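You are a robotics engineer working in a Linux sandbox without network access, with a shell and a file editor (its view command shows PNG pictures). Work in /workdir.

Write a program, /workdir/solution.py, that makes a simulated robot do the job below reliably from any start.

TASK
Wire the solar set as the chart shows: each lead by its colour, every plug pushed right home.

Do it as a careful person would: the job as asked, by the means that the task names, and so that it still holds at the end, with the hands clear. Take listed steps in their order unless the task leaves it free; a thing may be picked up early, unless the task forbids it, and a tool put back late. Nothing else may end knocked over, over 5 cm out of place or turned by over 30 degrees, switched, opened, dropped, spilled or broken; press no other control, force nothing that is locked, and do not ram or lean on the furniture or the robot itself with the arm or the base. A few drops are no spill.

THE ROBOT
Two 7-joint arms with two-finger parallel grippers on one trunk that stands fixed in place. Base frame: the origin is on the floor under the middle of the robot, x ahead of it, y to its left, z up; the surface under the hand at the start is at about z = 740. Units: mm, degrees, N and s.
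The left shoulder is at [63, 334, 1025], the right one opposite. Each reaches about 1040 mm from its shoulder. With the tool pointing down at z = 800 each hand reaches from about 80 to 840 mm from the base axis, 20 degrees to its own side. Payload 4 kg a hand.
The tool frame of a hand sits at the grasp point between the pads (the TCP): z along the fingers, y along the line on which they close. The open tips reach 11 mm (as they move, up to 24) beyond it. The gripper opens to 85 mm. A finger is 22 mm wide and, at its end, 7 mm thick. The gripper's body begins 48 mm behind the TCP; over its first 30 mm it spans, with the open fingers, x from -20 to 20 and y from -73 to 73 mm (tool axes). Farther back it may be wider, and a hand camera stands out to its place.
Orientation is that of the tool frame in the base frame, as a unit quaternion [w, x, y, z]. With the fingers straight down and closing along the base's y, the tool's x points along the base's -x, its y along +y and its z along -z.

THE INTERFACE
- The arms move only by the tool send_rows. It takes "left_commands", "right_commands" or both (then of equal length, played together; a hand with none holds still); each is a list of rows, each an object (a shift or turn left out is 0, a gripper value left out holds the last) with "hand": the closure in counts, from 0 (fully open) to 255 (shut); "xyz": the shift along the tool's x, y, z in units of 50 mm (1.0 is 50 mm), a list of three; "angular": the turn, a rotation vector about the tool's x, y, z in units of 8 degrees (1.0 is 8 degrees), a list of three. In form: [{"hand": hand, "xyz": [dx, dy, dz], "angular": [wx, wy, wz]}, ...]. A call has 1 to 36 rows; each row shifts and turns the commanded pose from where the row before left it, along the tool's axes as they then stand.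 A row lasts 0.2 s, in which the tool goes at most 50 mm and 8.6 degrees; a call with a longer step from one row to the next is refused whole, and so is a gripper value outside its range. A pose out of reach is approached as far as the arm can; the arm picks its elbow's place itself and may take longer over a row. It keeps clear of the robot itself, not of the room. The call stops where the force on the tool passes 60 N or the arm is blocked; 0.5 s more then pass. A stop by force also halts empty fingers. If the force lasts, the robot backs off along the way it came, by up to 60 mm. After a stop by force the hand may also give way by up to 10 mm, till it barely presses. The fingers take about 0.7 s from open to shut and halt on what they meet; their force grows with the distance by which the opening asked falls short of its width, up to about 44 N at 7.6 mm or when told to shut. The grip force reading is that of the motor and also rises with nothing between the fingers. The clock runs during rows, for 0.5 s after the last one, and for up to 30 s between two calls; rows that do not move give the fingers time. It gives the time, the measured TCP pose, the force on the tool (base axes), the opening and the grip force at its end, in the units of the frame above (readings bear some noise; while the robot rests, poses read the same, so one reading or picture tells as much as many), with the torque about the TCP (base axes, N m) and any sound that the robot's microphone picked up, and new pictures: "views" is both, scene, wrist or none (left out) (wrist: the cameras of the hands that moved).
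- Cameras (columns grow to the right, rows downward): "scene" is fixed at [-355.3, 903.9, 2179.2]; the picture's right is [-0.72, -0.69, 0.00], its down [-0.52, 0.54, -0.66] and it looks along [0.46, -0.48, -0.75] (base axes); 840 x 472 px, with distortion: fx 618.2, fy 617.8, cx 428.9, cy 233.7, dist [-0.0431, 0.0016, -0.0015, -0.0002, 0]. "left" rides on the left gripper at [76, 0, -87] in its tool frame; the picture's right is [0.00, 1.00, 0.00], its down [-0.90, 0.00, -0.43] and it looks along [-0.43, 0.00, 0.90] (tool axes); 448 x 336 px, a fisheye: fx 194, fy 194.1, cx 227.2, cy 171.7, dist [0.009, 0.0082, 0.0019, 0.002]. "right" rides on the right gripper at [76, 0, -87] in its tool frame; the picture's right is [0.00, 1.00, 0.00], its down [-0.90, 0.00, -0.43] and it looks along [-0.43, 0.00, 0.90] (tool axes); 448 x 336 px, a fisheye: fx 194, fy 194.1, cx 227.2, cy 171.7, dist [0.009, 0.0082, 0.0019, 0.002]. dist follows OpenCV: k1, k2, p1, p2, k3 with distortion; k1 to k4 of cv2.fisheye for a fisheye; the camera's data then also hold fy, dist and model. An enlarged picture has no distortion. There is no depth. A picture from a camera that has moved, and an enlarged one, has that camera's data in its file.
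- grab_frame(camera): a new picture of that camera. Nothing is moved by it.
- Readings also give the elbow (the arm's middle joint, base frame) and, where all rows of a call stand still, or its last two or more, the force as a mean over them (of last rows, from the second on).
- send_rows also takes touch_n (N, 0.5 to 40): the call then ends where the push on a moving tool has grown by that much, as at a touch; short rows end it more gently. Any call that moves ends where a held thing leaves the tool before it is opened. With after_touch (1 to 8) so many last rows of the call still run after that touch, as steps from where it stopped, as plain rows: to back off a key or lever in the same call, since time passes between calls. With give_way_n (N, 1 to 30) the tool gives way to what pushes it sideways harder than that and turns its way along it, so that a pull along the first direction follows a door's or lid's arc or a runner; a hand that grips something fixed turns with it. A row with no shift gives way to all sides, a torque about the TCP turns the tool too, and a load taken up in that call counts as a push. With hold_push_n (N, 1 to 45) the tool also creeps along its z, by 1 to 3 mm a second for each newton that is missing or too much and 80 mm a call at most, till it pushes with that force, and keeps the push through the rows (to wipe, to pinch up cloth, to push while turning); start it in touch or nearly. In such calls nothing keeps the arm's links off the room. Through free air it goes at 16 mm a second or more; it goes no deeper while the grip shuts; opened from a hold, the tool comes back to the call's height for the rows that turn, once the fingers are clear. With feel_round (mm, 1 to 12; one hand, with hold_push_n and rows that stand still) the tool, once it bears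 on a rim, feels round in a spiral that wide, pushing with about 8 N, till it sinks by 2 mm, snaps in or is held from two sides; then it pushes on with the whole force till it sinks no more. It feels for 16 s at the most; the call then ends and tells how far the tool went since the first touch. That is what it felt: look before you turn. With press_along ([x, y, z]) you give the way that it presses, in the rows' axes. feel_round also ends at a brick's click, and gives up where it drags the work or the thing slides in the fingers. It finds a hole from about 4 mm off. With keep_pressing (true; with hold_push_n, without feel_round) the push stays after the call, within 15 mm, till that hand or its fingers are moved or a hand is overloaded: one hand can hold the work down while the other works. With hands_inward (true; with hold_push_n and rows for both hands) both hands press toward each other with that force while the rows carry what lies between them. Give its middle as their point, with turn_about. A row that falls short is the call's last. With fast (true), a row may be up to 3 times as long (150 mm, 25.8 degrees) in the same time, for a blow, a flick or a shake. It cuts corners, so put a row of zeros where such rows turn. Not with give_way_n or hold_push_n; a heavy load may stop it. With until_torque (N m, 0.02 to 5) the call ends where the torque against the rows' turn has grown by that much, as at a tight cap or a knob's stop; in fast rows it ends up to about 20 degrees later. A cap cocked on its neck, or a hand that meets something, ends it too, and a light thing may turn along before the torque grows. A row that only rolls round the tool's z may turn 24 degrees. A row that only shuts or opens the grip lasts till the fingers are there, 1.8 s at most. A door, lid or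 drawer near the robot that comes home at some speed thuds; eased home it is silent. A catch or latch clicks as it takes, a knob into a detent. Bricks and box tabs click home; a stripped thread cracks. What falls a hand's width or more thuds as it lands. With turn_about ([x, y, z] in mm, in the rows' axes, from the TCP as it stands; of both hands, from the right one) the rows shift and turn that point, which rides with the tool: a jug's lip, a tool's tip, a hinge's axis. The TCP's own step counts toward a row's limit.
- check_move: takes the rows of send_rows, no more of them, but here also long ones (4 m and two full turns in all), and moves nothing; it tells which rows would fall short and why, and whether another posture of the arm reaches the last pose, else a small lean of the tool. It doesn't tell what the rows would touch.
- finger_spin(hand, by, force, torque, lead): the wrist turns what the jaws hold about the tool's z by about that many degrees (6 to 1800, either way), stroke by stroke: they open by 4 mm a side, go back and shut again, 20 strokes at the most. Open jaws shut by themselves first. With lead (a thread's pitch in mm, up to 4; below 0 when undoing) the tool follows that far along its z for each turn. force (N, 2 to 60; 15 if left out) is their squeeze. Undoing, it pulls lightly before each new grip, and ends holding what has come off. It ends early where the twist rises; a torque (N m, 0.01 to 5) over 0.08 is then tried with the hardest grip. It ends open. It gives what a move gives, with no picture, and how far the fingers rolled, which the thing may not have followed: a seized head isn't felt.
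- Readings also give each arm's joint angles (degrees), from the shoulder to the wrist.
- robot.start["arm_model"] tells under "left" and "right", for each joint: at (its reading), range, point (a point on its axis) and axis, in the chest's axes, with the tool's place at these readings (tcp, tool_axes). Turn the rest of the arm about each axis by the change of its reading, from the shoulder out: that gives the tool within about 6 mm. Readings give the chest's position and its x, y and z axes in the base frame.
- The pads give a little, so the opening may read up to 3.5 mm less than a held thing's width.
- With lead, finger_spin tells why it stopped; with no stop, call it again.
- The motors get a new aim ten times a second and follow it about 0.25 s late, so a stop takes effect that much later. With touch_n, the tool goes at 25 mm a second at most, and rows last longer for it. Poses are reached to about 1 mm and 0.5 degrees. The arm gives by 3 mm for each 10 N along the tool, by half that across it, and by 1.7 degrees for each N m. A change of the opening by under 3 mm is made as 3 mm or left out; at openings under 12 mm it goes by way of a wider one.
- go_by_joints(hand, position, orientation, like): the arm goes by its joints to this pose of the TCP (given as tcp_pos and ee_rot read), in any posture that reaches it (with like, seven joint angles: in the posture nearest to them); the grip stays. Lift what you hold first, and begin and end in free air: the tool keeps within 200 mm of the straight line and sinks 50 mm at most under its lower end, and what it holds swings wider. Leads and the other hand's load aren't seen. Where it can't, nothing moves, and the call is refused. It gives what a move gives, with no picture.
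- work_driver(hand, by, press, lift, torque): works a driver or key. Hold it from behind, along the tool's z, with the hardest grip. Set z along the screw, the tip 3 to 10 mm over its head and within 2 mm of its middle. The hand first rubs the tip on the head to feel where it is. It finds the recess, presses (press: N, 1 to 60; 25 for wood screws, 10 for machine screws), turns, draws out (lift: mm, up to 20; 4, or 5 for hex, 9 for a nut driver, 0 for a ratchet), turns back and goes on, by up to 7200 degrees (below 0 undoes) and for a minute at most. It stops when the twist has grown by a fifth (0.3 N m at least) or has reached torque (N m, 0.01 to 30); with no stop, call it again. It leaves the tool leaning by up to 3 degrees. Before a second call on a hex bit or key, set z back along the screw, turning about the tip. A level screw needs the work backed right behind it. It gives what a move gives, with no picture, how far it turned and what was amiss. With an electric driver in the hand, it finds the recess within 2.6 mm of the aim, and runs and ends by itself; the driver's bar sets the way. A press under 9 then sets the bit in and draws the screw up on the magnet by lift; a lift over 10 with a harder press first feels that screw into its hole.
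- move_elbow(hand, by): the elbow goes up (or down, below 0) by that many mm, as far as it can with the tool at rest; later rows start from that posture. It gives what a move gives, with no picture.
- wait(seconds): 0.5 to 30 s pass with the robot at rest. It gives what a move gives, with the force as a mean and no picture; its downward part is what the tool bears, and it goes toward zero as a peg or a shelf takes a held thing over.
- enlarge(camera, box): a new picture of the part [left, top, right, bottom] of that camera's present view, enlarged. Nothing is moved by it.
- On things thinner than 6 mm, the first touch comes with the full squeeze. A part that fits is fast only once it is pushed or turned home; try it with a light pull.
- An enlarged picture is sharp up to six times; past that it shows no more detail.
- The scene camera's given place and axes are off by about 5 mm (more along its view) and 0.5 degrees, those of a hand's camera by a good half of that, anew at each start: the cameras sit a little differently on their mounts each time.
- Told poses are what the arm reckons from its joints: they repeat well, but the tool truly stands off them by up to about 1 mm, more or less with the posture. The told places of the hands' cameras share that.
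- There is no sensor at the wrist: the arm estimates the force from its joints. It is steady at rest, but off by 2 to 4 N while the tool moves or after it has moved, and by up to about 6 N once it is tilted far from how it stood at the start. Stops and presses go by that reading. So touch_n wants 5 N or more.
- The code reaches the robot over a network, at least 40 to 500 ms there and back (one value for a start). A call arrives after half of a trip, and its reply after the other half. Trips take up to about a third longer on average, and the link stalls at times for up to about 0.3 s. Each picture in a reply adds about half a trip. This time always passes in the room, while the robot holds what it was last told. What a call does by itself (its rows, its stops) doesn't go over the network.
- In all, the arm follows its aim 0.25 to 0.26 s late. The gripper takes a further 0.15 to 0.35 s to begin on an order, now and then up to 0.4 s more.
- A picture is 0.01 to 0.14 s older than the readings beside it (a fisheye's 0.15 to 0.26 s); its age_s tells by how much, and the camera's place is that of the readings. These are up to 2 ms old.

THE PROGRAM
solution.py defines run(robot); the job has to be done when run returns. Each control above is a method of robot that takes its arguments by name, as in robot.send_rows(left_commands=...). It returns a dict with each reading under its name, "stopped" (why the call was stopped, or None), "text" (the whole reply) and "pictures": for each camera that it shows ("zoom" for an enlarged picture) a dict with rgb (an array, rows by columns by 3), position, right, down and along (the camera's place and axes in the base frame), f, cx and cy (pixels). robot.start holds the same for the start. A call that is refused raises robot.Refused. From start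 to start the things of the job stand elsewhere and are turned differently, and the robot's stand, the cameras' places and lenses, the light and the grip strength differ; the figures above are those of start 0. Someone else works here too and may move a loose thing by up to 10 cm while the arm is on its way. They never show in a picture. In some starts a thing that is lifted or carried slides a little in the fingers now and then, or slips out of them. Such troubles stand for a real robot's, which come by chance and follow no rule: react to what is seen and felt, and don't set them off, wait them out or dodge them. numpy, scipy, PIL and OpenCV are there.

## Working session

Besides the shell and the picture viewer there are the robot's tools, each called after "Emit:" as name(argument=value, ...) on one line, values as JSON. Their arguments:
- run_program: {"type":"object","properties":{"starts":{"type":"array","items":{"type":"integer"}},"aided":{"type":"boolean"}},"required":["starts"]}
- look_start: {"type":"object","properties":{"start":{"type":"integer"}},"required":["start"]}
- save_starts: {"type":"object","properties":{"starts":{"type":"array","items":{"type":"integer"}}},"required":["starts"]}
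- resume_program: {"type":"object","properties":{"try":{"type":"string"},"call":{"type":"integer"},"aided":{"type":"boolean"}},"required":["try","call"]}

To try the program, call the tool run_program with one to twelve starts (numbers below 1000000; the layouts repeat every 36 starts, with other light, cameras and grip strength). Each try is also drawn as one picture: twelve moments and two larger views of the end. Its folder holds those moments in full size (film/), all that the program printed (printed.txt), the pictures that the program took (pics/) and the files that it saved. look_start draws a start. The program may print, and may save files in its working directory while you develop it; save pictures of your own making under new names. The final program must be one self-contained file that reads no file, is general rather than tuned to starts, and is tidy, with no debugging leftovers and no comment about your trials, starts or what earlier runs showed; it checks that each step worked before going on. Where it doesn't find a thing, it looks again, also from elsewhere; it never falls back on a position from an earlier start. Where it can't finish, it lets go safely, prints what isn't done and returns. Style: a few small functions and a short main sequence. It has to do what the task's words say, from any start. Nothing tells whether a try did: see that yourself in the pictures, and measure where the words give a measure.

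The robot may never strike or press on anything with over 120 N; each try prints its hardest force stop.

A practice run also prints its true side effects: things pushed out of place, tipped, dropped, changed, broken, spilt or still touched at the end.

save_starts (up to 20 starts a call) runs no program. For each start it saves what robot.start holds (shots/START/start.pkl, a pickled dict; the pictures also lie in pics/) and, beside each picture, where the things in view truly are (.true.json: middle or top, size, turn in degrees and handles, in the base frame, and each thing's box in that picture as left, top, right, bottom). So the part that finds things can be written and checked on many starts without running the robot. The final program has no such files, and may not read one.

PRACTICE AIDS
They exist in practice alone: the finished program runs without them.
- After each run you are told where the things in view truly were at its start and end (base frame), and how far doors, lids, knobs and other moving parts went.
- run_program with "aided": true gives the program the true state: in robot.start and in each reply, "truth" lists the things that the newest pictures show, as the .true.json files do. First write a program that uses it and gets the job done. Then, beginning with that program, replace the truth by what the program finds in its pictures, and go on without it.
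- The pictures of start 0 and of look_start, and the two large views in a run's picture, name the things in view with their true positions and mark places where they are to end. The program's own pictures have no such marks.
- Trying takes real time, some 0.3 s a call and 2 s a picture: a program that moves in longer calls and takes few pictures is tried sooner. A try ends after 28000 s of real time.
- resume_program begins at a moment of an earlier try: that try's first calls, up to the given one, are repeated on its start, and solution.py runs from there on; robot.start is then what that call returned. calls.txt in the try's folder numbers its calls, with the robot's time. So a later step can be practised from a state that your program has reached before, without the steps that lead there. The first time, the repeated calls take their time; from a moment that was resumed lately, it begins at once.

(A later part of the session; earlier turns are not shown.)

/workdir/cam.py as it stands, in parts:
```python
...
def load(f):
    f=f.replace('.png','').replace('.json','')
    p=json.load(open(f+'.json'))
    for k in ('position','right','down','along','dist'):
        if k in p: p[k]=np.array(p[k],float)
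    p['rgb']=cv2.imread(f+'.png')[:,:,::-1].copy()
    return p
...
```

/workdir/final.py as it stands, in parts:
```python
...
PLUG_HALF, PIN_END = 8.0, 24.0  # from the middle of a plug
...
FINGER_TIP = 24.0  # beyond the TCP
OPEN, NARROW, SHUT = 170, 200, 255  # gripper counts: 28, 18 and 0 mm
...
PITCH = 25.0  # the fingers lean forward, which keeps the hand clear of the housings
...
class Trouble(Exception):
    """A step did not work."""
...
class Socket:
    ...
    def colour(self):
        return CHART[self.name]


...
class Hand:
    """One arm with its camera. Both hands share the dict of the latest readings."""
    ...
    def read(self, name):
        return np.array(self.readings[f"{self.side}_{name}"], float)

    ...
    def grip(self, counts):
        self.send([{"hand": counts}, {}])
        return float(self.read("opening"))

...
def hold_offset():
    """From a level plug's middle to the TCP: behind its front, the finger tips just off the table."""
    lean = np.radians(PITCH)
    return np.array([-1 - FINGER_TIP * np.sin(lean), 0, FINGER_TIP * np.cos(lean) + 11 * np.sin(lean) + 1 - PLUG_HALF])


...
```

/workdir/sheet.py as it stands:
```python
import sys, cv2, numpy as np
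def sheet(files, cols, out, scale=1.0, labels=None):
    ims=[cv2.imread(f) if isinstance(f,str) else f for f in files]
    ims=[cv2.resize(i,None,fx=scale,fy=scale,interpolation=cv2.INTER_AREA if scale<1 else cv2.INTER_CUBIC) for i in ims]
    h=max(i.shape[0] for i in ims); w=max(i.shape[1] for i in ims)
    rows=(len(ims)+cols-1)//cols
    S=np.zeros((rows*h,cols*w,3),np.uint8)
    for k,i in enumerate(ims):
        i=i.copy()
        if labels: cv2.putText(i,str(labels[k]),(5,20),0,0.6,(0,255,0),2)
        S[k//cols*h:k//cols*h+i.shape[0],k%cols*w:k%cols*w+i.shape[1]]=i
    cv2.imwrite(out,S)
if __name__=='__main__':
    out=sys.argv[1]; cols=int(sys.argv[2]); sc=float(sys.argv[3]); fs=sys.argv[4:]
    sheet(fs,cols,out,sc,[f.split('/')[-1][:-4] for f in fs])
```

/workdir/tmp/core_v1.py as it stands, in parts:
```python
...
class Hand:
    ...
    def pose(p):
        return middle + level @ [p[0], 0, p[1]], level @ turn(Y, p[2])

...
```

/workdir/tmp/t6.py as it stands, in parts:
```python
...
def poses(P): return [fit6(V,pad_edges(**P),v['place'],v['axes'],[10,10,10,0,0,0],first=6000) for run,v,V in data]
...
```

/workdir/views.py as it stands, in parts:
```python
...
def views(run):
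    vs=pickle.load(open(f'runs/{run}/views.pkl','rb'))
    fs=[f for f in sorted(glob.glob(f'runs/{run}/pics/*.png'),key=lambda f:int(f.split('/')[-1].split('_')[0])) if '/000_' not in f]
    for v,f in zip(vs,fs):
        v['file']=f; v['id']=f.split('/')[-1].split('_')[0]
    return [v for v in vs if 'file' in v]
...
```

```bash
cd /workdir && sed -n 565p final.py && python - <<'P'
s=open('final.py').read()
a='''    """A bare place on the table about a point, within the hand's half and the middle."""'''
print(a in s)
P
cat > dev2.py <<'P'


# ---- dev: logging and mimicked drops ----
import time as _t, traceback as _tb, pickle as _pk, sys as _sys
_S = {'drops': 0, 'moves': 0, 'views': []}
def note(*a):
    print(*a, file=_S['log']); _S['log'].flush()
class _Robot:
    def __init__(self, robot):
        self._r = robot; self.start = robot.start; self.Refused = robot.Refused; self.n = 0; self.last = None
    def __getattr__(self, name):
        f = getattr(self._r, name)
        def call(**k):
            self.n += 1
            r = f(**k); self.last = r
            if r.get('stopped') and name != 'check_move': note('   STOP', self.n, r['stopped'][:90])
            return r
        return call
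def _init(self, *a):
    Exception.__init__(self, *a); note('   TROUBLE', *a)
Trouble.__init__ = _init
def _logged(name, show):
    f = globals()[name]
    def g(*a):
        r = f(*a); note(show(r, *a)); return r
    globals()[name] = g
def _before(name, show):
    f = globals()[name]
    def g(*a):
        note(show(*a)); return f(*a)
    globals()[name] = g
_logged('find_plugs', lambda r, *a: 'PLUGS ' + str([(p.colour[0], *p.middle[:2].round().astype(int).tolist(), int(p.yaw), round(float(p.score), 2)) for p in r]))
_logged('held_plug', lambda r, *a: f'   held {r[1]} dip {r[3]:.1f}')
_logged('push_home', lambda r, *a: f'   pushed snap={r}')
_logged('look_closely', lambda r, *a: f'   close {r[0].middle} {r[0].yaw:.0f} {r[0].score:.2f}')
_before('work_on', lambda h, p, s, b: f"JOB {h.side} {p.colour} {p.middle} {s.name} {s.housing} {h.readings['t']} call {h.robot.n} idle {b.idle}")
_before('pull_out', lambda *a: '   pull out')
_before('pick', lambda h, pose, c, w: f'   pick {pose[0]} {w}')
_before('press_again', lambda s, b: f'PRESS {s.name} {s.housing}')
_carry, _close, _look = carry, look_closely, Hand.look
def carry(hand, grasp, *poses):
    rng = _S['rng']
    if _S['drops'] < 3 and rng.random() < 0.25:
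        _S['drops'] += 1
        k = int(rng.integers(1, len(poses) + 1))
        _carry(hand, grasp, *poses[:k])
        hand.grip(120); hand.grip(SHUT)
        note('   MIMIC drop', k, len(poses), hand.place, float(hand.read('opening')))
        if k < len(poses) or rng.random() < 0.5:
            raise Trouble('mimicked slip')
        return
    _carry(hand, grasp, *poses)
def _look2(self, *a, **k):
    v = _look(self, *a, **k)
    r = self.robot
    _S['views'].append(dict(n=r.n, who=_sys._getframe(1).f_code.co_name, side=self.side, position=v.position, place=self.place, axes=self.axes,
        opening=float(self.read('opening')), table=self.table, data={k: x for k, x in v.data.items() if k != 'rgb'}, truth=r.last.get('truth'), mount=self.mount))
    _pk.dump(_S['views'], open('views.pkl', 'wb'))
    return v
Hand.look = _look2
_run = run
def run(robot):
    _S['log'] = open('log.txt', 'w'); t0 = _t.time()
    _S['rng'] = np.random.default_rng(int(robot.start['pictures']['scene']['rgb'].astype(int).sum()))
    np.set_printoptions(suppress=True, precision=1)
    r = _Robot(robot)
    try: _run(r)
    except Exception: note('CRASH', _tb.format_exc()); print('CRASH')
    note('END', r.last.get('t'), r.n, round(_t.time() - t0))
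P

```

```text
    return np.array([-1 - FINGER_TIP * np.sin(lean), 0, FINGER_TIP * np.cos(lean) + 11 * np.sin(lean) + 1 - PLUG_HALF])
True
```

```bash
cd /workdir && python - <<'P'
s=open('final.py').read()
a='''    lean = np.radians(PITCH)
    return np.array([-1 - FINGER_TIP * np.sin(lean), 0, FINGER_TIP * np.cos(lean) + 11 * np.sin(lean) + 1 - PLUG_HALF])
'''
b='''    sin, cos = np.sin(np.radians(PITCH)), np.cos(np.radians(PITCH))
    return np.array([-1 - FINGER_TIP * sin, 0, FINGER_TIP * cos + 11 * sin + 1 - PLUG_HALF])
'''
assert a in s
open('final.py','w').write(s.replace(a,b))
P
cat final.py dev2.py > solution.py; python - <<'P'
import solution, ast, builtins
# undefined or unused names
src=open('/workdir/final.py').read(); t=ast.parse(src)
import final
used={n.id for n in ast.walk(t) if isinstance(n,ast.Name) and isinstance(n.ctx,ast.Load)}
attrs={n.attr for n in ast.walk(t) if isinstance(n,ast.Attribute)}
print('unused globals',[k for k in vars(final) if not k.startswith('__') and k not in used])
for f in ast.walk(t):
    if isinstance(f,ast.FunctionDef):
        st={n.id for n in ast.walk(f) if isinstance(n,ast.Name) and isinstance(n.ctx,ast.Store)}|{a.arg for g in ast.walk(f) if isinstance(g,(ast.FunctionDef,ast.Lambda)) for a in g.args.args+([g.args.vararg] if g.args.vararg else [])+([g.args.kwarg] if g.args.kwarg else [])}|{g.name for g in ast.walk(f) if isinstance(g,ast.FunctionDef) and g is not f}|{h.name for h in ast.walk(f) if isinstance(h,ast.ExceptHandler) and h.name}
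        ld={n.id for n in ast.walk(f) if isinstance(n,ast.Name) and isinstance(n.ctx,ast.Load)}
        un=st-ld-{'_','self'}; nd=ld-st-set(vars(final))-set(vars(builtins))
        if un or nd: print(f.name,'unused',un,'undefined',nd)
P
```

```text
unused globals ['run']
move unused set() undefined {'step'}
cost unused set() undefined {'others', 'bench', 'near'}
share unused set() undefined {'turns', 'middles', 'view'}
```

Emit:
run_program(starts=[101,104,107,110,113,116,119,122,125,128,131,134], aided=true)

```text
start 101: the program ran to its end; ended at 1245 s after 657 calls; force stops 0; side effects: none; picture: runs/023_start101/film.png
truly, at the start (base frame, mm): yellow lead middle [520.0, -40.0, 743.0]; yellow plug middle [604.0, 35.0, 748.0], turned -90.0 degrees; yellow plug middle [603.0, -115.0, 748.0], turned -90.0 degrees; red lead middle [448.0, -287.0, 742.0]; red plug middle [475.0, -179.0, 748.0], turned -56.0 degrees; red plug middle [559.0, -303.0, 748.0], turned -56.0 degrees; white lead middle [512.0, 386.0, 743.0]; white plug middle [583.0, 473.0, 748.0], turned -81.0 degrees; white plug middle [606.0, 324.0, 748.0], turned -81.0 degrees; blue lead middle [530.0, 189.0, 743.0]; blue plug middle [597.0, 279.0, 748.0], turned -78.0 degrees; blue plug middle [627.0, 132.0, 748.0], turned -78.0 degrees
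truly, at the end (base frame, mm): yellow lead middle [610.0, 239.0, 753.0]; yellow plug middle [691.0, 410.0, 780.0], turned -90.0 degrees; yellow plug middle [691.0, 74.0, 780.0], turned -90.0 degrees; red lead middle [609.0, 178.0, 753.0]; red plug middle [691.0, 245.0, 780.0], turned -90.0 degrees; red plug middle [691.0, 122.0, 780.0], turned -90.0 degrees; white lead middle [610.0, -69.0, 752.0]; white plug middle [691.0, -22.0, 780.0], turned -90.0 degrees; white plug middle [691.0, -135.0, 780.0], turned -90.0 degrees; blue lead middle [616.0, -128.0, 754.0]; blue plug middle [691.0, 26.0, 780.0], turned -90.0 degrees; blue plug middle [691.0, -285.0, 780.0], turned -90.0 degrees

start 104: the program ran to its end; ended at 1496 s after 830 calls; force stops 0; side effects: none; picture: runs/023_start104/film.png
truly, at the start (base frame, mm): yellow lead middle [466.0, 1.0, 743.0]; yellow plug middle [540.0, 86.0, 748.0], turned -83.0 degrees; yellow plug middle [558.0, -63.0, 748.0], turned -83.0 degrees; red lead middle [468.0, -278.0, 743.0]; red plug middle [561.0, -216.0, 748.0], turned -98.0 degrees; red plug middle [539.0, -364.0, 748.0], turned -98.0 degrees; white lead middle [360.0, 460.0, 742.0]; white plug middle [471.0, 477.0, 748.0], turned -124.0 degrees; white plug middle [388.0, 352.0, 748.0], turned -123.0 degrees; blue lead middle [348.0, 98.0, 743.0]; blue plug middle [419.0, 185.0, 748.0], turned -82.0 degrees; blue plug middle [441.0, 36.0, 748.0], turned -81.0 degrees; wiring chart middle [847.0, 201.0, 873.0], turned -85.0 degrees
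truly, at the end (base frame, mm): yellow lead middle [515.0, 287.0, 752.0]; yellow plug middle [591.0, 460.0, 780.0], turned -90.0 degrees; yellow plug middle [591.0, 124.0, 780.0], turned -90.0 degrees; red lead middle [493.0, 223.0, 765.0]; red plug middle [591.0, 295.0, 780.0], turned -90.0 degrees; red plug middle [591.0, 172.0, 780.0], turned -90.0 degrees; white lead middle [498.0, -10.0, 762.0]; white plug middle [591.0, 28.0, 780.0], turned -90.0 degrees; white plug middle [591.0, -85.0, 780.0], turned -90.0 degrees; blue lead middle [518.0, -88.0, 751.0]; blue plug middle [591.0, 76.0, 780.0], turned -90.0 degrees; blue plug middle [591.0, -235.0, 780.0], turned -90.0 degrees

start 107: the program ran to its end; ended at 1561 s after 917 calls; force stops 0; side effects: none; picture: runs/023_start107/film.png
truly, at the start (base frame, mm): yellow lead middle [478.0, -66.0, 743.0]; yellow plug middle [572.0, -5.0, 748.0], turned -99.0 degrees; yellow plug middle [549.0, -154.0, 748.0], turned -99.0 degrees; red lead middle [554.0, -293.0, 743.0]; red plug middle [658.0, -252.0, 748.0], turned -111.0 degrees; red plug middle [605.0, -392.0, 748.0], turned -111.0 degrees; white lead middle [526.0, 343.0, 743.0]; white plug middle [599.0, 428.0, 748.0], turned -83.0 degrees; white plug middle [617.0, 279.0, 748.0], turned -83.0 degrees; blue lead middle [578.0, 213.0, 743.0]; blue plug middle [661.0, 315.0, 748.0], turned -95.0 degrees; blue plug middle [653.0, 153.0, 748.0], turned -100.0 degrees
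truly, at the end (base frame, mm): yellow lead middle [608.0, 239.0, 751.0]; yellow plug middle [691.0, 410.0, 780.0], turned -90.0 degrees; yellow plug middle [691.0, 74.0, 780.0], turned -90.0 degrees; red lead middle [650.0, 80.0, 775.0]; red plug middle [691.0, 245.0, 780.0], turned -90.0 degrees; red plug middle [690.0, 122.0, 781.0], turned -89.0 degrees; white lead middle [606.0, -52.0, 759.0]; white plug middle [691.0, -22.0, 780.0], turned -90.0 degrees; white plug middle [691.0, -135.0, 780.0], turned -90.0 degrees; blue lead middle [631.0, -109.0, 776.0]; blue plug middle [690.0, 26.0, 779.0], turned -90.0 degrees; blue plug middle [691.0, -285.0, 780.0], turned -90.0 degrees

start 110: the program ran to its end; ended at 1527 s after 849 calls; force stops 0; side effects: none; picture: runs/023_start110/film.png
truly, at the start (base frame, mm): yellow lead middle [436.0, -151.0, 743.0]; yellow plug middle [461.0, -42.0, 748.0], turned -55.0 degrees; yellow plug middle [548.0, -164.0, 748.0], turned -55.0 degrees; red lead middle [516.0, -365.0, 743.0]; red plug middle [556.0, -261.0, 748.0], turned -63.0 degrees; red plug middle [624.0, -394.0, 748.0], turned -63.0 degrees; white lead middle [472.0, 485.0, 743.0]; white plug middle [583.0, 498.0, 748.0], turned -125.0 degrees; white plug middle [496.0, 376.0, 748.0], turned -125.0 degrees; blue lead middle [415.0, 181.0, 743.0]; blue plug middle [520.0, 219.0, 748.0], turned -112.0 degrees; blue plug middle [465.0, 80.0, 748.0], turned -112.0 degrees
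truly, at the end (base frame, mm): yellow lead middle [516.0, 239.0, 752.0]; yellow plug middle [591.0, 410.0, 780.0], turned -90.0 degrees; yellow plug middle [591.0, 74.0, 780.0], turned -90.0 degrees; red lead middle [514.0, 157.0, 752.0]; red plug middle [591.0, 245.0, 780.0], turned -90.0 degrees; red plug middle [591.0, 122.0, 780.0], turned -90.0 degrees; white lead middle [499.0, -52.0, 759.0]; white plug middle [591.0, -22.0, 780.0], turned -90.0 degrees; white plug middle [591.0, -135.0, 780.0], turned -90.0 degrees; blue lead middle [507.0, -126.0, 752.0]; blue plug middle [591.0, 26.0, 780.0], turned -90.0 degrees; blue plug middle [591.0, -285.0, 780.0], turned -90.0 degrees

start 113: the program ran to its end; ended at 1201 s after 655 calls; force stops 0; side effects: none; picture: runs/023_start113/film.png
truly, at the start (base frame, mm): yellow lead middle [504.0, -111.0, 743.0]; yellow plug middle [605.0, -64.0, 748.0], turned -107.0 degrees; yellow plug middle [561.0, -207.0, 748.0], turned -107.0 degrees; red lead middle [406.0, -351.0, 743.0]; red plug middle [491.0, -278.0, 748.0], turned -92.0 degrees; red plug middle [487.0, -428.0, 748.0], turned -92.0 degrees; white lead middle [480.0, 315.0, 743.0]; white plug middle [531.0, 415.0, 748.0], turned -69.0 degrees; white plug middle [585.0, 275.0, 748.0], turned -69.0 degrees; blue lead middle [501.0, 80.0, 743.0]; blue plug middle [585.0, 154.0, 748.0], turned -90.0 degrees; blue plug middle [585.0, 4.0, 748.0], turned -90.0 degrees
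truly, at the end (base frame, mm): yellow lead middle [562.0, 193.0, 751.0]; yellow plug middle [641.0, 360.0, 780.0], turned -90.0 degrees; yellow plug middle [641.0, 24.0, 780.0], turned -90.0 degrees; red lead middle [560.0, 131.0, 754.0]; red plug middle [641.0, 195.0, 780.0], turned -91.0 degrees; red plug middle [641.0, 72.0, 780.0], turned -90.0 degrees; white lead middle [550.0, -111.0, 758.0]; white plug middle [641.0, -72.0, 780.0], turned -90.0 degrees; white plug middle [641.0, -185.0, 780.0], turned -90.0 degrees; blue lead middle [564.0, -182.0, 751.0]; blue plug middle [641.0, -24.0, 780.0], turned -90.0 degrees; blue plug middle [641.0, -335.0, 780.0], turned -90.0 degrees

start 116: the program ran to its end; ended at 1464 s after 896 calls; force stops 0; side effects: none; picture: runs/023_start116/film.png
truly, at the start (base frame, mm): yellow lead middle [498.0, -185.0, 743.0]; yellow plug middle [544.0, -83.0, 748.0], turned -66.0 degrees; yellow plug middle [604.0, -221.0, 748.0], turned -66.0 degrees; red lead middle [540.0, -362.0, 743.0]; red plug middle [644.0, -319.0, 748.0], turned -110.0 degrees; red plug middle [594.0, -461.0, 748.0], turned -110.0 degrees; white lead middle [543.0, 278.0, 743.0]; white plug middle [571.0, 386.0, 748.0], turned -57.0 degrees; white plug middle [654.0, 261.0, 748.0], turned -57.0 degrees; blue lead middle [507.0, 1.0, 743.0]; blue plug middle [538.0, 33.0, 748.0], turned -54.0 degrees; blue plug middle [627.0, -88.0, 748.0], turned -54.0 degrees
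truly, at the end (base frame, mm): yellow lead middle [612.0, 138.0, 753.0]; yellow plug middle [691.0, 310.0, 780.0], turned -90.0 degrees; yellow plug middle [691.0, -26.0, 780.0], turned -90.0 degrees; red lead middle [609.0, 78.0, 753.0]; red plug middle [691.0, 145.0, 780.0], turned -90.0 degrees; red plug middle [691.0, 22.0, 780.0], turned -90.0 degrees; white lead middle [620.0, -168.0, 752.0]; white plug middle [691.0, -122.0, 780.0], turned -90.0 degrees; white plug middle [691.0, -235.0, 780.0], turned -90.0 degrees; blue lead middle [630.0, -178.0, 756.0]; blue plug middle [691.0, -74.0, 780.0], turned -90.0 degrees; blue plug middle [691.0, -385.0, 780.0], turned -89.0 degrees

start 119: the program ran to its end; ended at 1478 s after 828 calls; force stops 0; side effects: none; picture: runs/023_start119/film.png
truly, at the start (base frame, mm): yellow lead middle [345.0, -47.0, 743.0]; yellow plug middle [451.0, -10.0, 748.0], turned -113.0 degrees; yellow plug middle [393.0, -149.0, 748.0], turned -113.0 degrees; red lead middle [356.0, -228.0, 743.0]; red plug middle [460.0, -186.0, 748.0], turned -110.0 degrees; red plug middle [408.0, -327.0, 748.0], turned -110.0 degrees; white lead middle [276.0, 349.0, 741.0]; white plug middle [333.0, 445.0, 748.0], turned -73.0 degrees; white plug middle [377.0, 302.0, 748.0], turned -73.0 degrees; blue lead middle [349.0, 205.0, 743.0]; blue plug middle [463.0, 224.0, 748.0], turned -127.0 degrees; blue plug middle [373.0, 104.0, 748.0], turned -127.0 degrees; wiring chart middle [809.0, -105.0, 873.0], turned -82.0 degrees
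truly, at the end (base frame, mm): yellow lead middle [455.0, 262.0, 756.0]; yellow plug middle [541.0, 410.0, 780.0], turned -90.0 degrees; yellow plug middle [541.0, 74.0, 780.0], turned -90.0 degrees; red lead middle [448.0, 164.0, 760.0]; red plug middle [541.0, 245.0, 780.0], turned -90.0 degrees; red plug middle [541.0, 122.0, 780.0], turned -91.0 degrees; white lead middle [450.0, -59.0, 761.0]; white plug middle [541.0, -22.0, 780.0], turned -89.0 degrees; white plug middle [541.0, -135.0, 780.0], turned -90.0 degrees; blue lead middle [458.0, -132.0, 752.0]; blue plug middle [541.0, 26.0, 780.0], turned -90.0 degrees; blue plug middle [541.0, -285.0, 780.0], turned -90.0 degrees

start 122: the program ran to its end; ended at 1697 s after 892 calls; force stops 0; side effects: none; picture: runs/023_start122/film.png
truly, at the start (base frame, mm): yellow lead middle [512.0, -73.0, 743.0]; yellow plug middle [573.0, 20.0, 748.0], turned -75.0 degrees; yellow plug middle [611.0, -125.0, 748.0], turned -75.0 degrees; red lead middle [551.0, -326.0, 743.0]; red plug middle [647.0, -268.0, 748.0], turned -101.0 degrees; red plug middle [618.0, -415.0, 748.0], turned -101.0 degrees; white lead middle [543.0, 410.0, 743.0]; white plug middle [621.0, 490.0, 748.0], turned -87.0 degrees; white plug middle [630.0, 340.0, 748.0], turned -87.0 degrees; blue lead middle [553.0, 107.0, 743.0]; blue plug middle [618.0, 199.0, 748.0], turned -77.0 degrees; blue plug middle [651.0, 52.0, 748.0], turned -77.0 degrees
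truly, at the end (base frame, mm): yellow lead middle [613.0, 251.0, 757.0]; yellow plug middle [691.0, 74.0, 780.0], turned 90.0 degrees; yellow plug middle [691.0, 410.0, 780.0], turned 90.0 degrees; red lead middle [612.0, 179.0, 755.0]; red plug middle [691.0, 245.0, 780.0], turned -90.0 degrees; red plug middle [691.0, 122.0, 780.0], turned -90.0 degrees; white lead middle [609.0, -72.0, 753.0]; white plug middle [691.0, -22.0, 780.0], turned -90.0 degrees; white plug middle [691.0, -135.0, 780.0], turned -89.0 degrees; blue lead middle [614.0, -130.0, 754.0]; blue plug middle [691.0, 26.0, 780.0], turned -90.0 degrees; blue plug middle [691.0, -285.0, 780.0], turned -90.0 degrees

start 125: the program ran to its end; ended at 1301 s after 757 calls; force stops 0; side effects: none; picture: runs/023_start125/film.png
truly, at the start (base frame, mm): yellow lead middle [445.0, -209.0, 743.0]; yellow plug middle [549.0, -170.0, 748.0], turned -111.0 degrees; yellow plug middle [495.0, -309.0, 748.0], turned -111.0 degrees; red lead middle [414.0, -413.0, 743.0]; red plug middle [523.0, -388.0, 748.0], turned -119.0 degrees; red plug middle [450.0, -519.0, 748.0], turned -119.0 degrees; white lead middle [384.0, 201.0, 743.0]; white plug middle [417.0, 309.0, 748.0], turned -59.0 degrees; white plug middle [494.0, 180.0, 748.0], turned -59.0 degrees; blue lead middle [373.0, -86.0, 743.0]; blue plug middle [463.0, -20.0, 748.0], turned -96.0 degrees; blue plug middle [449.0, -170.0, 748.0], turned -96.0 degrees; wiring chart middle [873.0, -159.0, 873.0], turned -80.0 degrees
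truly, at the end (base frame, mm): yellow lead middle [516.0, 84.0, 752.0]; yellow plug middle [591.0, 260.0, 780.0], turned -90.0 degrees; yellow plug middle [591.0, -76.0, 780.0], turned -90.0 degrees; red lead middle [509.0, 27.0, 753.0]; red plug middle [591.0, 95.0, 780.0], turned -90.0 degrees; red plug middle [591.0, -28.0, 780.0], turned -90.0 degrees; white lead middle [501.0, -205.0, 761.0]; white plug middle [591.0, -172.0, 780.0], turned -90.0 degrees; white plug middle [591.0, -285.0, 780.0], turned -90.0 degrees; blue lead middle [513.0, -279.0, 751.0]; blue plug middle [591.0, -124.0, 780.0], turned -90.0 degrees; blue plug middle [591.0, -435.0, 780.0], turned -90.0 degrees

start 128: the program ran to its end; ended at 1180 s after 666 calls; force stops 0; side effects: none; picture: runs/023_start128/film.png
truly, at the start (base frame, mm): yellow lead middle [544.0, -133.0, 743.0]; yellow plug middle [635.0, -68.0, 748.0], turned -97.0 degrees; yellow plug middle [617.0, -217.0, 748.0], turned -97.0 degrees; red lead middle [432.0, -287.0, 742.0]; red plug middle [529.0, -231.0, 748.0], turned -102.0 degrees; red plug middle [499.0, -377.0, 748.0], turned -102.0 degrees; white lead middle [520.0, 391.0, 743.0]; white plug middle [611.0, 456.0, 748.0], turned -96.0 degrees; white plug middle [594.0, 307.0, 748.0], turned -96.0 degrees; blue lead middle [461.0, 72.0, 743.0]; blue plug middle [549.0, 141.0, 748.0], turned -94.0 degrees; blue plug middle [539.0, -8.0, 748.0], turned -94.0 degrees
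truly, at the end (base frame, mm): yellow lead middle [617.0, 188.0, 753.0]; yellow plug middle [691.0, 360.0, 780.0], turned -90.0 degrees; yellow plug middle [691.0, 24.0, 780.0], turned -90.0 degrees; red lead middle [607.0, 129.0, 753.0]; red plug middle [691.0, 195.0, 780.0], turned -90.0 degrees; red plug middle [691.0, 72.0, 780.0], turned -90.0 degrees; white lead middle [614.0, -129.0, 753.0]; white plug middle [691.0, -72.0, 780.0], turned -90.0 degrees; white plug middle [691.0, -185.0, 780.0], turned -90.0 degrees; blue lead middle [601.0, -185.0, 752.0]; blue plug middle [691.0, -24.0, 780.0], turned -90.0 degrees; blue plug middle [691.0, -335.0, 780.0], turned -90.0 degrees

start 131: the program ran to its end; ended at 1104 s after 623 calls; force stops 0; side effects: none; picture: runs/023_start131/film.png
truly, at the start (base frame, mm): yellow lead middle [391.0, -170.0, 743.0]; yellow plug middle [482.0, -106.0, 748.0], turned -97.0 degrees; yellow plug middle [464.0, -255.0, 748.0], turned -97.0 degrees; red lead middle [418.0, -345.0, 743.0]; red plug middle [529.0, -332.0, 748.0], turned -125.0 degrees; red plug middle [442.0, -454.0, 748.0], turned -125.0 degrees; white lead middle [441.0, 349.0, 743.0]; white plug middle [543.0, 394.0, 748.0], turned -108.0 degrees; white plug middle [497.0, 252.0, 748.0], turned -108.0 degrees; blue lead middle [414.0, 68.0, 743.0]; blue plug middle [524.0, 93.0, 748.0], turned -119.0 degrees; blue plug middle [452.0, -38.0, 748.0], turned -119.0 degrees
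truly, at the end (base frame, mm): yellow lead middle [511.0, 143.0, 753.0]; yellow plug middle [591.0, 310.0, 780.0], turned -90.0 degrees; yellow plug middle [591.0, -26.0, 780.0], turned -90.0 degrees; red lead middle [510.0, 78.0, 753.0]; red plug middle [591.0, 145.0, 780.0], turned -90.0 degrees; red plug middle [591.0, 22.0, 780.0], turned -90.0 degrees; white lead middle [511.0, -175.0, 752.0]; white plug middle [590.0, -122.0, 779.0], turned -90.0 degrees; white plug middle [591.0, -235.0, 780.0], turned -90.0 degrees; blue lead middle [507.0, -228.0, 753.0]; blue plug middle [591.0, -74.0, 780.0], turned -90.0 degrees; blue plug middle [591.0, -385.0, 780.0], turned -90.0 degrees

start 134: the program ran to its end; ended at 1398 s after 778 calls; force stops 0; side effects: none; picture: runs/023_start134/film.png
truly, at the start (base frame, mm): yellow lead middle [535.0, -188.0, 743.0]; yellow plug middle [638.0, -144.0, 748.0], turned -109.0 degrees; yellow plug middle [590.0, -286.0, 748.0], turned -109.0 degrees; red lead middle [557.0, -517.0, 743.0]; red plug middle [605.0, -415.0, 748.0], turned -67.0 degrees; red plug middle [663.0, -554.0, 748.0], turned -67.0 degrees; white lead middle [525.0, 218.0, 743.0]; white plug middle [553.0, 327.0, 748.0], turned -57.0 degrees; white plug middle [635.0, 201.0, 748.0], turned -57.0 degrees; blue lead middle [533.0, -3.0, 743.0]; blue plug middle [597.0, 90.0, 748.0], turned -77.0 degrees; blue plug middle [632.0, -56.0, 748.0], turned -76.0 degrees
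truly, at the end (base frame, mm): yellow lead middle [612.0, 92.0, 751.0]; yellow plug middle [691.0, 260.0, 780.0], turned -90.0 degrees; yellow plug middle [691.0, -76.0, 780.0], turned -90.0 degrees; red lead middle [612.0, 33.0, 753.0]; red plug middle [691.0, 95.0, 780.0], turned -90.0 degrees; red plug middle [691.0, -28.0, 780.0], turned -89.0 degrees; white lead middle [613.0, -226.0, 754.0]; white plug middle [691.0, -172.0, 780.0], turned -90.0 degrees; white plug middle [691.0, -285.0, 780.0], turned -90.0 degrees; blue lead middle [617.0, -260.0, 753.0]; blue plug middle [691.0, -124.0, 780.0], turned -90.0 degrees; blue plug middle [691.0, -435.0, 780.0], turned -90.0 degrees
```

```bash
cd /workdir; for r in runs/023_*; do echo "== $r"; cat $r/printed.txt; grep -E "TROUBLE|MIMIC|STOP|CRASH|END|snap=False" $r/log.txt | grep -v "mimicked\|snap=False" | cut -c1-130; done
```

```text
== runs/023_start101
   MIMIC drop 1 1 [510.4 -98.6 904. ] 0.0
   MIMIC drop 3 5 [ 564.8 -285.3  849.2] 0.0
   MIMIC drop 1 1 [544.6 -80.9 874.9] 0.0
END 1244.8 657 2050
== runs/023_start104
   MIMIC drop 2 5 [463.6  85.  849. ] 0.0
   TROUBLE something lies under the fingers
   MIMIC drop 1 2 [385.6 112.9 809.7] 0.0
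   MIMIC drop 2 2 [ 405.1 -102.6  877.8] 0.0
END 1496.2 830 2403
== runs/023_start107
   TROUBLE the right hand has no way there
   MIMIC drop 1 5 [479.6  30.5 781.2] 0.0
   MIMIC drop 1 1 [550.7  18.8 867.5] 0.0
   MIMIC drop 2 5 [506.8 181.7 848.7] 0.0
   STOP 564 stopped in row 27 (right hand): the force on the tool changed by as much as was asked; the
   TROUBLE the right hand did not get there (stopped in row 27 (right hand): the force on the tool changed by as much as was asked
   TROUBLE the lead has caught on something
   TROUBLE the left hand has no way there
   TROUBLE the left hand finds no hold on the red lead
   TROUBLE the fingers closed to 6.7 mm
   TROUBLE the left hand has no way there
   TROUBLE the left hand finds no hold on the red lead
END 1560.8 917 2843
== runs/023_start110
   MIMIC drop 2 5 [440.3 -79.6 849.1] 0.0
   MIMIC drop 2 2 [362.4 -10.6 877.2] 0.0
   MIMIC drop 1 2 [323.4  34.6 809.4] 0.0
END 1526.5 849 2391
== runs/023_start113
   MIMIC drop 1 1 [458.5 -16.2 886.6] 0.0
   MIMIC drop 3 5 [ 515.1 -185.3  849.5] 0.0
   MIMIC drop 1 1 [ 470.2 -115.7  870.5] 0.0
END 1200.9 655 2022
== runs/023_start116
   MIMIC drop 1 1 [559.7 100.7 868.6] 0.0
   TROUBLE the left hand can't lay the white plug down
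   TROUBLE the right hand has no way there
   TROUBLE the right hand has no way there
   TROUBLE the right hand finds no hold on the white lead
   MIMIC drop 3 5 [ 563.3 -229.1  849.1] 0.0
   STOP 418 stopped in row 13 (right hand): the force on the tool changed by as much as was asked; the
   TROUBLE something lies under the fingers
   MIMIC drop 1 5 [495.5 -39.9 779.1] 15.7
END 1464.3 896 2373
== runs/023_start119
   MIMIC drop 2 2 [297.9 527.9 919.7] 0.0
   MIMIC drop 1 5 [364.9 150.2 779.4] 15.6
   MIMIC drop 4 5 [458.6  74.5 819. ] 0.0
END 1477.9 828 2486
== runs/023_start122
   MIMIC drop 2 2 [416.6 -21.9 886.5] 0.0
   MIMIC drop 3 5 [563.3 408.3 848.6] 0.0
   STOP 164 stopped in row 14 (left hand): the force on the tool changed by as much as was asked; the 
   TROUBLE something lies under the fingers
   STOP 213 stopped in row 8 (right hand): the held thing left the tool; the commanded pose is now the
   TROUBLE the right hand did not get there (stopped in row 8 (right hand): the held thing left the tool; the commanded pose is no
   TROUBLE the lead has caught on something
   TROUBLE the right hand finds no hold on the blue lead
END 1696.5 892 2889
== runs/023_start125
   STOP 143 stopped in row 14 (right hand): the force on the tool changed by as much as was asked; the
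   TROUBLE something lies under the fingers
   MIMIC drop 1 1 [ 455.4 -143.6  883. ] 0.0
   MIMIC drop 5 5 [ 545.7 -124.5  796.2] 0.0
   MIMIC drop 1 1 [ 416.7 -113.1  871.8] 0.0
END 1300.9 757 2105
== runs/023_start128
   MIMIC drop 1 1 [505.7  10.1 878.4] 0.0
   MIMIC drop 2 5 [524.6  12.9 849.4] 0.0
   MIMIC drop 3 5 [563.  -72.5 849.7] 0.0
END 1180.1 666 1927
== runs/023_start131
   MIMIC drop 1 2 [344.4 295.2 809.8] 0.0
END 1104.4 623 1875
== runs/023_start134
   MIMIC drop 5 5 [646.  -76.8 796. ] 0.0
   MIMIC drop 1 1 [498.7  23.2 894.7] 0.0
   TROUBLE the right hand has no way there
   TROUBLE the right hand has no way there
   TROUBLE the right hand finds no hold on the white lead
   MIMIC drop 1 1 [497.6 -71.3 891.5] 0.0
END 1398.0 778 2250
```

View /workdir/runs/023_start107/film.png

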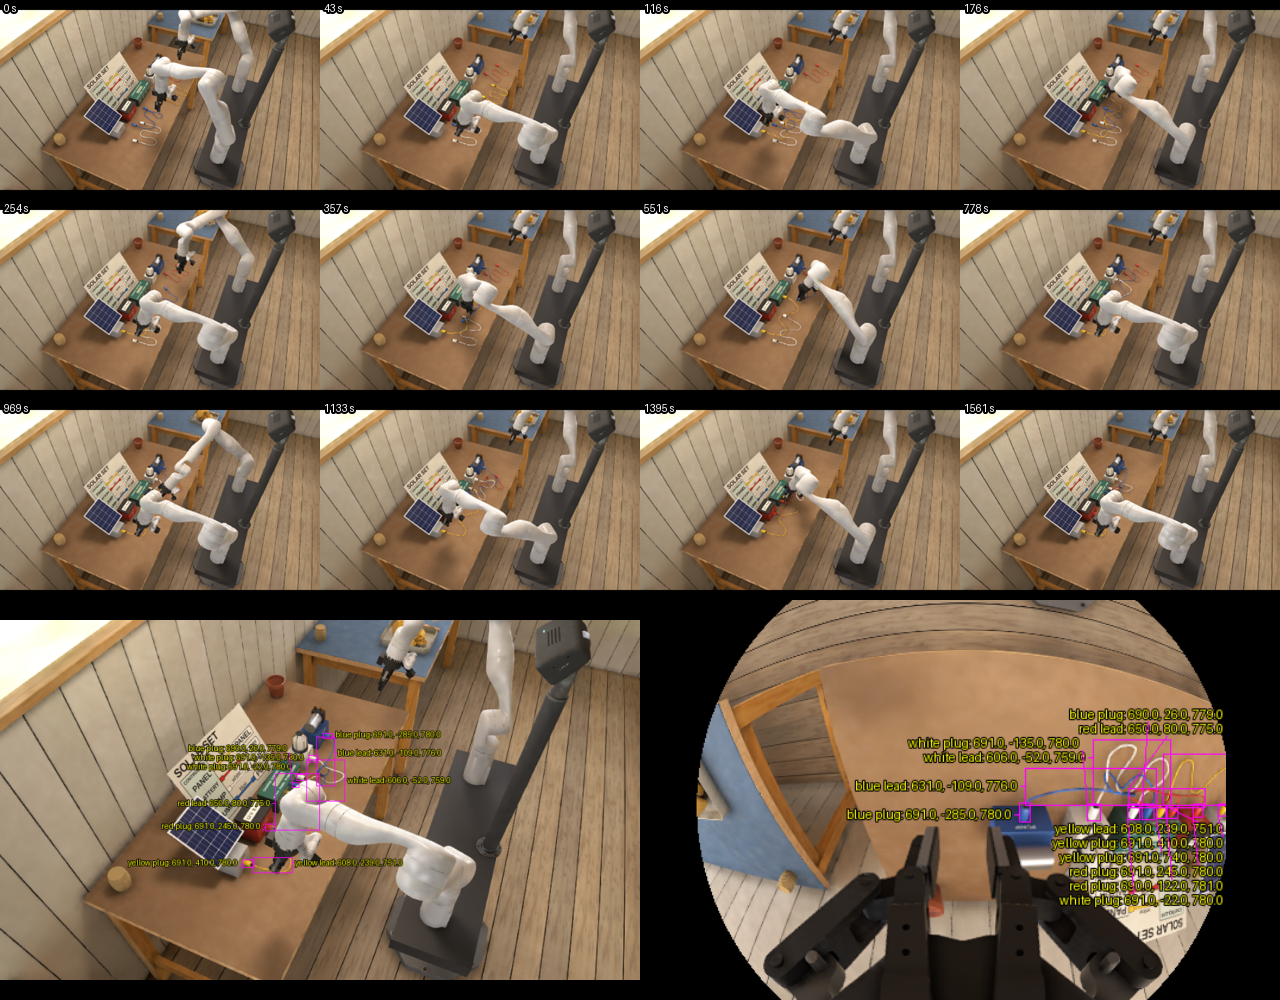

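```bash
cd /workdir && cat tmp/t23.py; cat tmp/last.py; grep -v "^PLUGS" runs/023_start107/log.txt | cut -c1-150 | tail -85
```

```text
import sys,glob
from views import *
# how the seated plugs' x changes during a run
for run in [r.split('/')[1] for p in sys.argv[1:] for r in sorted(glob.glob(f'runs/{p}*'))]:
    hist={}
    for v in views(run):
        for t in things(v) or []:
            c=t['centre']
            if t['name'].endswith('plug') and abs(c[2]-780)<2.5 and (c[0]-555+14+25)%50-25>-8 and v['who']!='held_plug':
                h=hist.setdefault((t['name'][0],round(c[1]/12)),[])
                if not h or h[-1][1]!=c[0]: h.append((v['n'],c[0]))
    print(run,{k:h for k,h in hist.items() if len(h)>1 or h[0][1]%50!=41})
import sys
from views import *
from sheet import sheet
fs=[];ls=[]
for run in sys.argv[1:]:
    vs=[v for v in views(run) if v['who']=='look_for_rings'][-4:]
    for v in (vs[2],vs[3],vs[1],vs[0]): fs.append(v['file']); ls.append(f"{run} {v['n']}")
sheet(fs,4,'tmp/a.png',1.0,ls)
   pick [463.5  10.2 764.5] (0.8, 5)
   MIMIC drop 1 1 [550.7  18.8 867.5] 0.0
JOB left blue [594.5  32.3 748. ] PUMP CONTROLLER 540.0 call 317 idle 3
   close [597.9  29.8 748. ] 36 0.66
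   pick [588.8  23.3 767.4] (14, 16.25)
   held [599.5  30.7 746.2] dip 0.7
   held [657.2  27.4 774.7] dip 0.5
   pushed snap=True
JOB left white [626.5 213.9 748. ] LAMP LAMP 606.1 call 358 idle 0
   close [624.8 214.4 748. ] -11 0.80
   pull out
   pick [585.5 222.  764.5] (0.8, 5)
JOB right white [564.5  43.8 748. ] LAMP LAMP 668.2 call 393 idle 1
   close [564.   43.3 748. ] -23 0.70
   pick [553.8  47.7 767.4] (14, 16.25)
   held [565.1  43.2 747.4] dip 0.1
   held [ 654.7 -135.5  774.7] dip -4.6
   pushed snap=True
JOB left white [540.5 188.2 748. ] LAMP CONTROLLER 739.7 call 434 idle 0
   close [539.4 189.6 748. ] 44 0.75
   pick [531.4 181.9 767.4] (14, 16.25)
   held [540.6 192.1 746.1] dip -0.0
   MIMIC drop 2 5 [506.8 181.7 848.7] 0.0
   TROUBLE mimicked slip
JOB right white [516.5 196.2 748. ] LAMP CONTROLLER 804.3 call 478 idle 1
   close [519.7 194.1 748. ] 57 0.67
   pull out
   pick [492.5 152.1 764.5] (0.8, 5)
JOB left white [572.5  52.  748. ] LAMP CONTROLLER 867.3 call 513 idle 2
   close [572.5  50.  748. ] 25 0.77
   pick [562.4  45.4 767.4] (14, 16.25)
   held [575.1  50.5 746.2] dip 0.4
   held [657.2 -22.  773.7] dip 0.4
   pushed snap=True
JOB right red [ 658.5 -252.3  748. ] BATTERY BATTERY 936.3 call 554 idle 0
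   close [ 658.9 -252.2  748. ] -21 0.55
   pick [ 648.5 -248.2  767.4] (14, 16.25)
   held [ 659.2 -252.5  747.2] dip 0.6
   STOP 564 stopped in row 27 (right hand): the force on the tool changed by as much as was asked; the
   TROUBLE the right hand did not get there (stopped in row 27 (right hand): the force on the tool changed by as much as was asked; the commanded pose
   TROUBLE the lead has caught on something
JOB left red [ 618.5 -227.8  748. ] BATTERY BATTERY 1030.0 call 600 idle 1
   TROUBLE the left hand has no way there
   close [ 619.7 -227.6  748. ] -65 0.57
   pull out
   TROUBLE the left hand finds no hold on the red lead
JOB right red [ 618.5 -229.9  748. ] BATTERY BATTERY 1088.0 call 641 idle 2
   close [ 619.4 -226.3  748. ] -70 0.49
   pull out
   pick [ 610.1 -198.1  764.5] (0.8, 5)
   TROUBLE the fingers closed to 6.7 mm
JOB left red [ 626.5 -218.8  748. ] BATTERY BATTERY 1147.5 call 686 idle 3
   TROUBLE the left hand has no way there
   close [ 628.4 -222.4  748. ] -82 0.54
   pull out
   TROUBLE the left hand finds no hold on the red lead
JOB right red [ 628.5 -219.2  748. ] BATTERY BATTERY 1201.9 call 729 idle 4
   close [ 629.5 -219.7  748. ] -83 0.56
   pick [ 628.3 -208.6  767.4] (14, 16.25)
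   held [ 629.  -218.5  751. ] dip 12.9
   held [653.4 243.7 779.3] dip 12.7
   pushed snap=True
JOB right red [ 590.5 -279.7  748. ] BATTERY CONTROLLER 1287.3 call 771 idle 0
   close [ 591.2 -279.9  748. ] -71 0.56
   pick [ 587.5 -269.4  767.4] (14, 16.25)
   held [ 591.6 -279.9  748. ] dip 3.1
   held [658.2 121.8 776.3] dip 2.2
   pushed snap=True
PRESS BATTERY CONTROLLER
   pushed snap=False
PRESS PANEL CONTROLLER
   pushed snap=False
PRESS PUMP CONTROLLER
   pushed snap=False
PRESS LAMP CONTROLLER
   pushed snap=False
PRESS BATTERY BATTERY
   pushed snap=False
PRESS PUMP PUMP
   pushed snap=False
PRESS PANEL PANEL
   pushed snap=False
PRESS LAMP LAMP
   pushed snap=False
END 1560.8 917 2843
```

```bash
cd /workdir && python - <<'P'
import pickle,glob,numpy as np
for r in sorted(glob.glob('runs/023_*')):
    v=pickle.load(open(r+'/views.pkl','rb'))
    last={}
    for e in v[-4:]:
        t=e['truth']; t=t['things'] if isinstance(t,dict) else t
        for p in t or []:
            if p['name'].endswith('plug'): last[(p['name'],round(p['centre'][1]/10))]=p
    print(r,[ (k[0][0],p['centre'][0],p['tilt']) for k,p in sorted(last.items(),key=lambda kv:kv[0][1])])
P
```

```text
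runs/023_start101 [('b', 691.0, 91), ('w', 691.0, 90), ('w', 691.0, 90), ('b', 691.0, 89), ('y', 691.0, 91), ('r', 691.0, 90), ('r', 691.0, 90), ('y', 691.0, 90)]
runs/023_start104 [('b', 591.0, 91), ('w', 591.0, 91), ('w', 591.0, 90), ('b', 591.0, 90), ('y', 591.0, 91), ('r', 591.0, 91), ('r', 591.0, 91), ('y', 591.0, 90)]
runs/023_start107 [('b', 691.0, 91), ('w', 691.0, 91), ('w', 691.0, 90), ('b', 690.0, 92), ('y', 691.0, 91), ('r', 690.0, 88), ('r', 691.0, 90), ('y', 691.0, 91)]
runs/023_start110 [('b', 591.0, 91), ('w', 591.0, 90), ('w', 591.0, 90), ('b', 591.0, 91), ('y', 591.0, 91), ('r', 591.0, 90), ('r', 591.0, 91), ('y', 591.0, 91)]
runs/023_start113 [('b', 641.0, 91), ('w', 641.0, 90), ('w', 641.0, 90), ('b', 641.0, 91), ('y', 641.0, 90), ('r', 641.0, 90), ('r', 641.0, 90), ('y', 641.0, 90)]
runs/023_start116 [('b', 691.0, 90), ('w', 691.0, 90), ('w', 691.0, 90), ('b', 691.0, 90), ('y', 691.0, 90), ('r', 691.0, 90), ('r', 691.0, 90), ('y', 691.0, 90)]
runs/023_start119 [('b', 541.0, 90), ('w', 541.0, 90), ('w', 541.0, 90), ('b', 541.0, 90), ('y', 541.0, 91), ('r', 541.0, 91), ('r', 541.0, 91), ('y', 541.0, 91)]
runs/023_start122 [('b', 691.0, 90), ('w', 691.0, 90), ('w', 691.0, 90), ('b', 691.0, 90), ('y', 691.0, 91), ('r', 691.0, 90), ('r', 691.0, 91), ('y', 691.0, 91)]
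runs/023_start125 [('b', 591.0, 90), ('w', 591.0, 90), ('w', 591.0, 90), ('b', 591.0, 90), ('y', 591.0, 90), ('r', 591.0, 89), ('r', 591.0, 90), ('y', 591.0, 91)]
runs/023_start128 [('b', 691.0, 90), ('w', 691.0, 91), ('w', 691.0, 90), ('b', 691.0, 90), ('y', 691.0, 90), ('r', 691.0, 90), ('r', 691.0, 90), ('y', 691.0, 90)]
runs/023_start131 [('b', 591.0, 90), ('w', 591.0, 91), ('w', 590.0, 92), ('b', 591.0, 91), ('y', 591.0, 91), ('r', 591.0, 90), ('r', 591.0, 90), ('y', 591.0, 91)]
runs/023_start134 [('b', 691.0, 91), ('w', 691.0, 91), ('w', 691.0, 91), ('b', 691.0, 91), ('y', 691.0, 91), ('r', 691.0, 90), ('r', 691.0, 91), ('y', 691.0, 91)]
```

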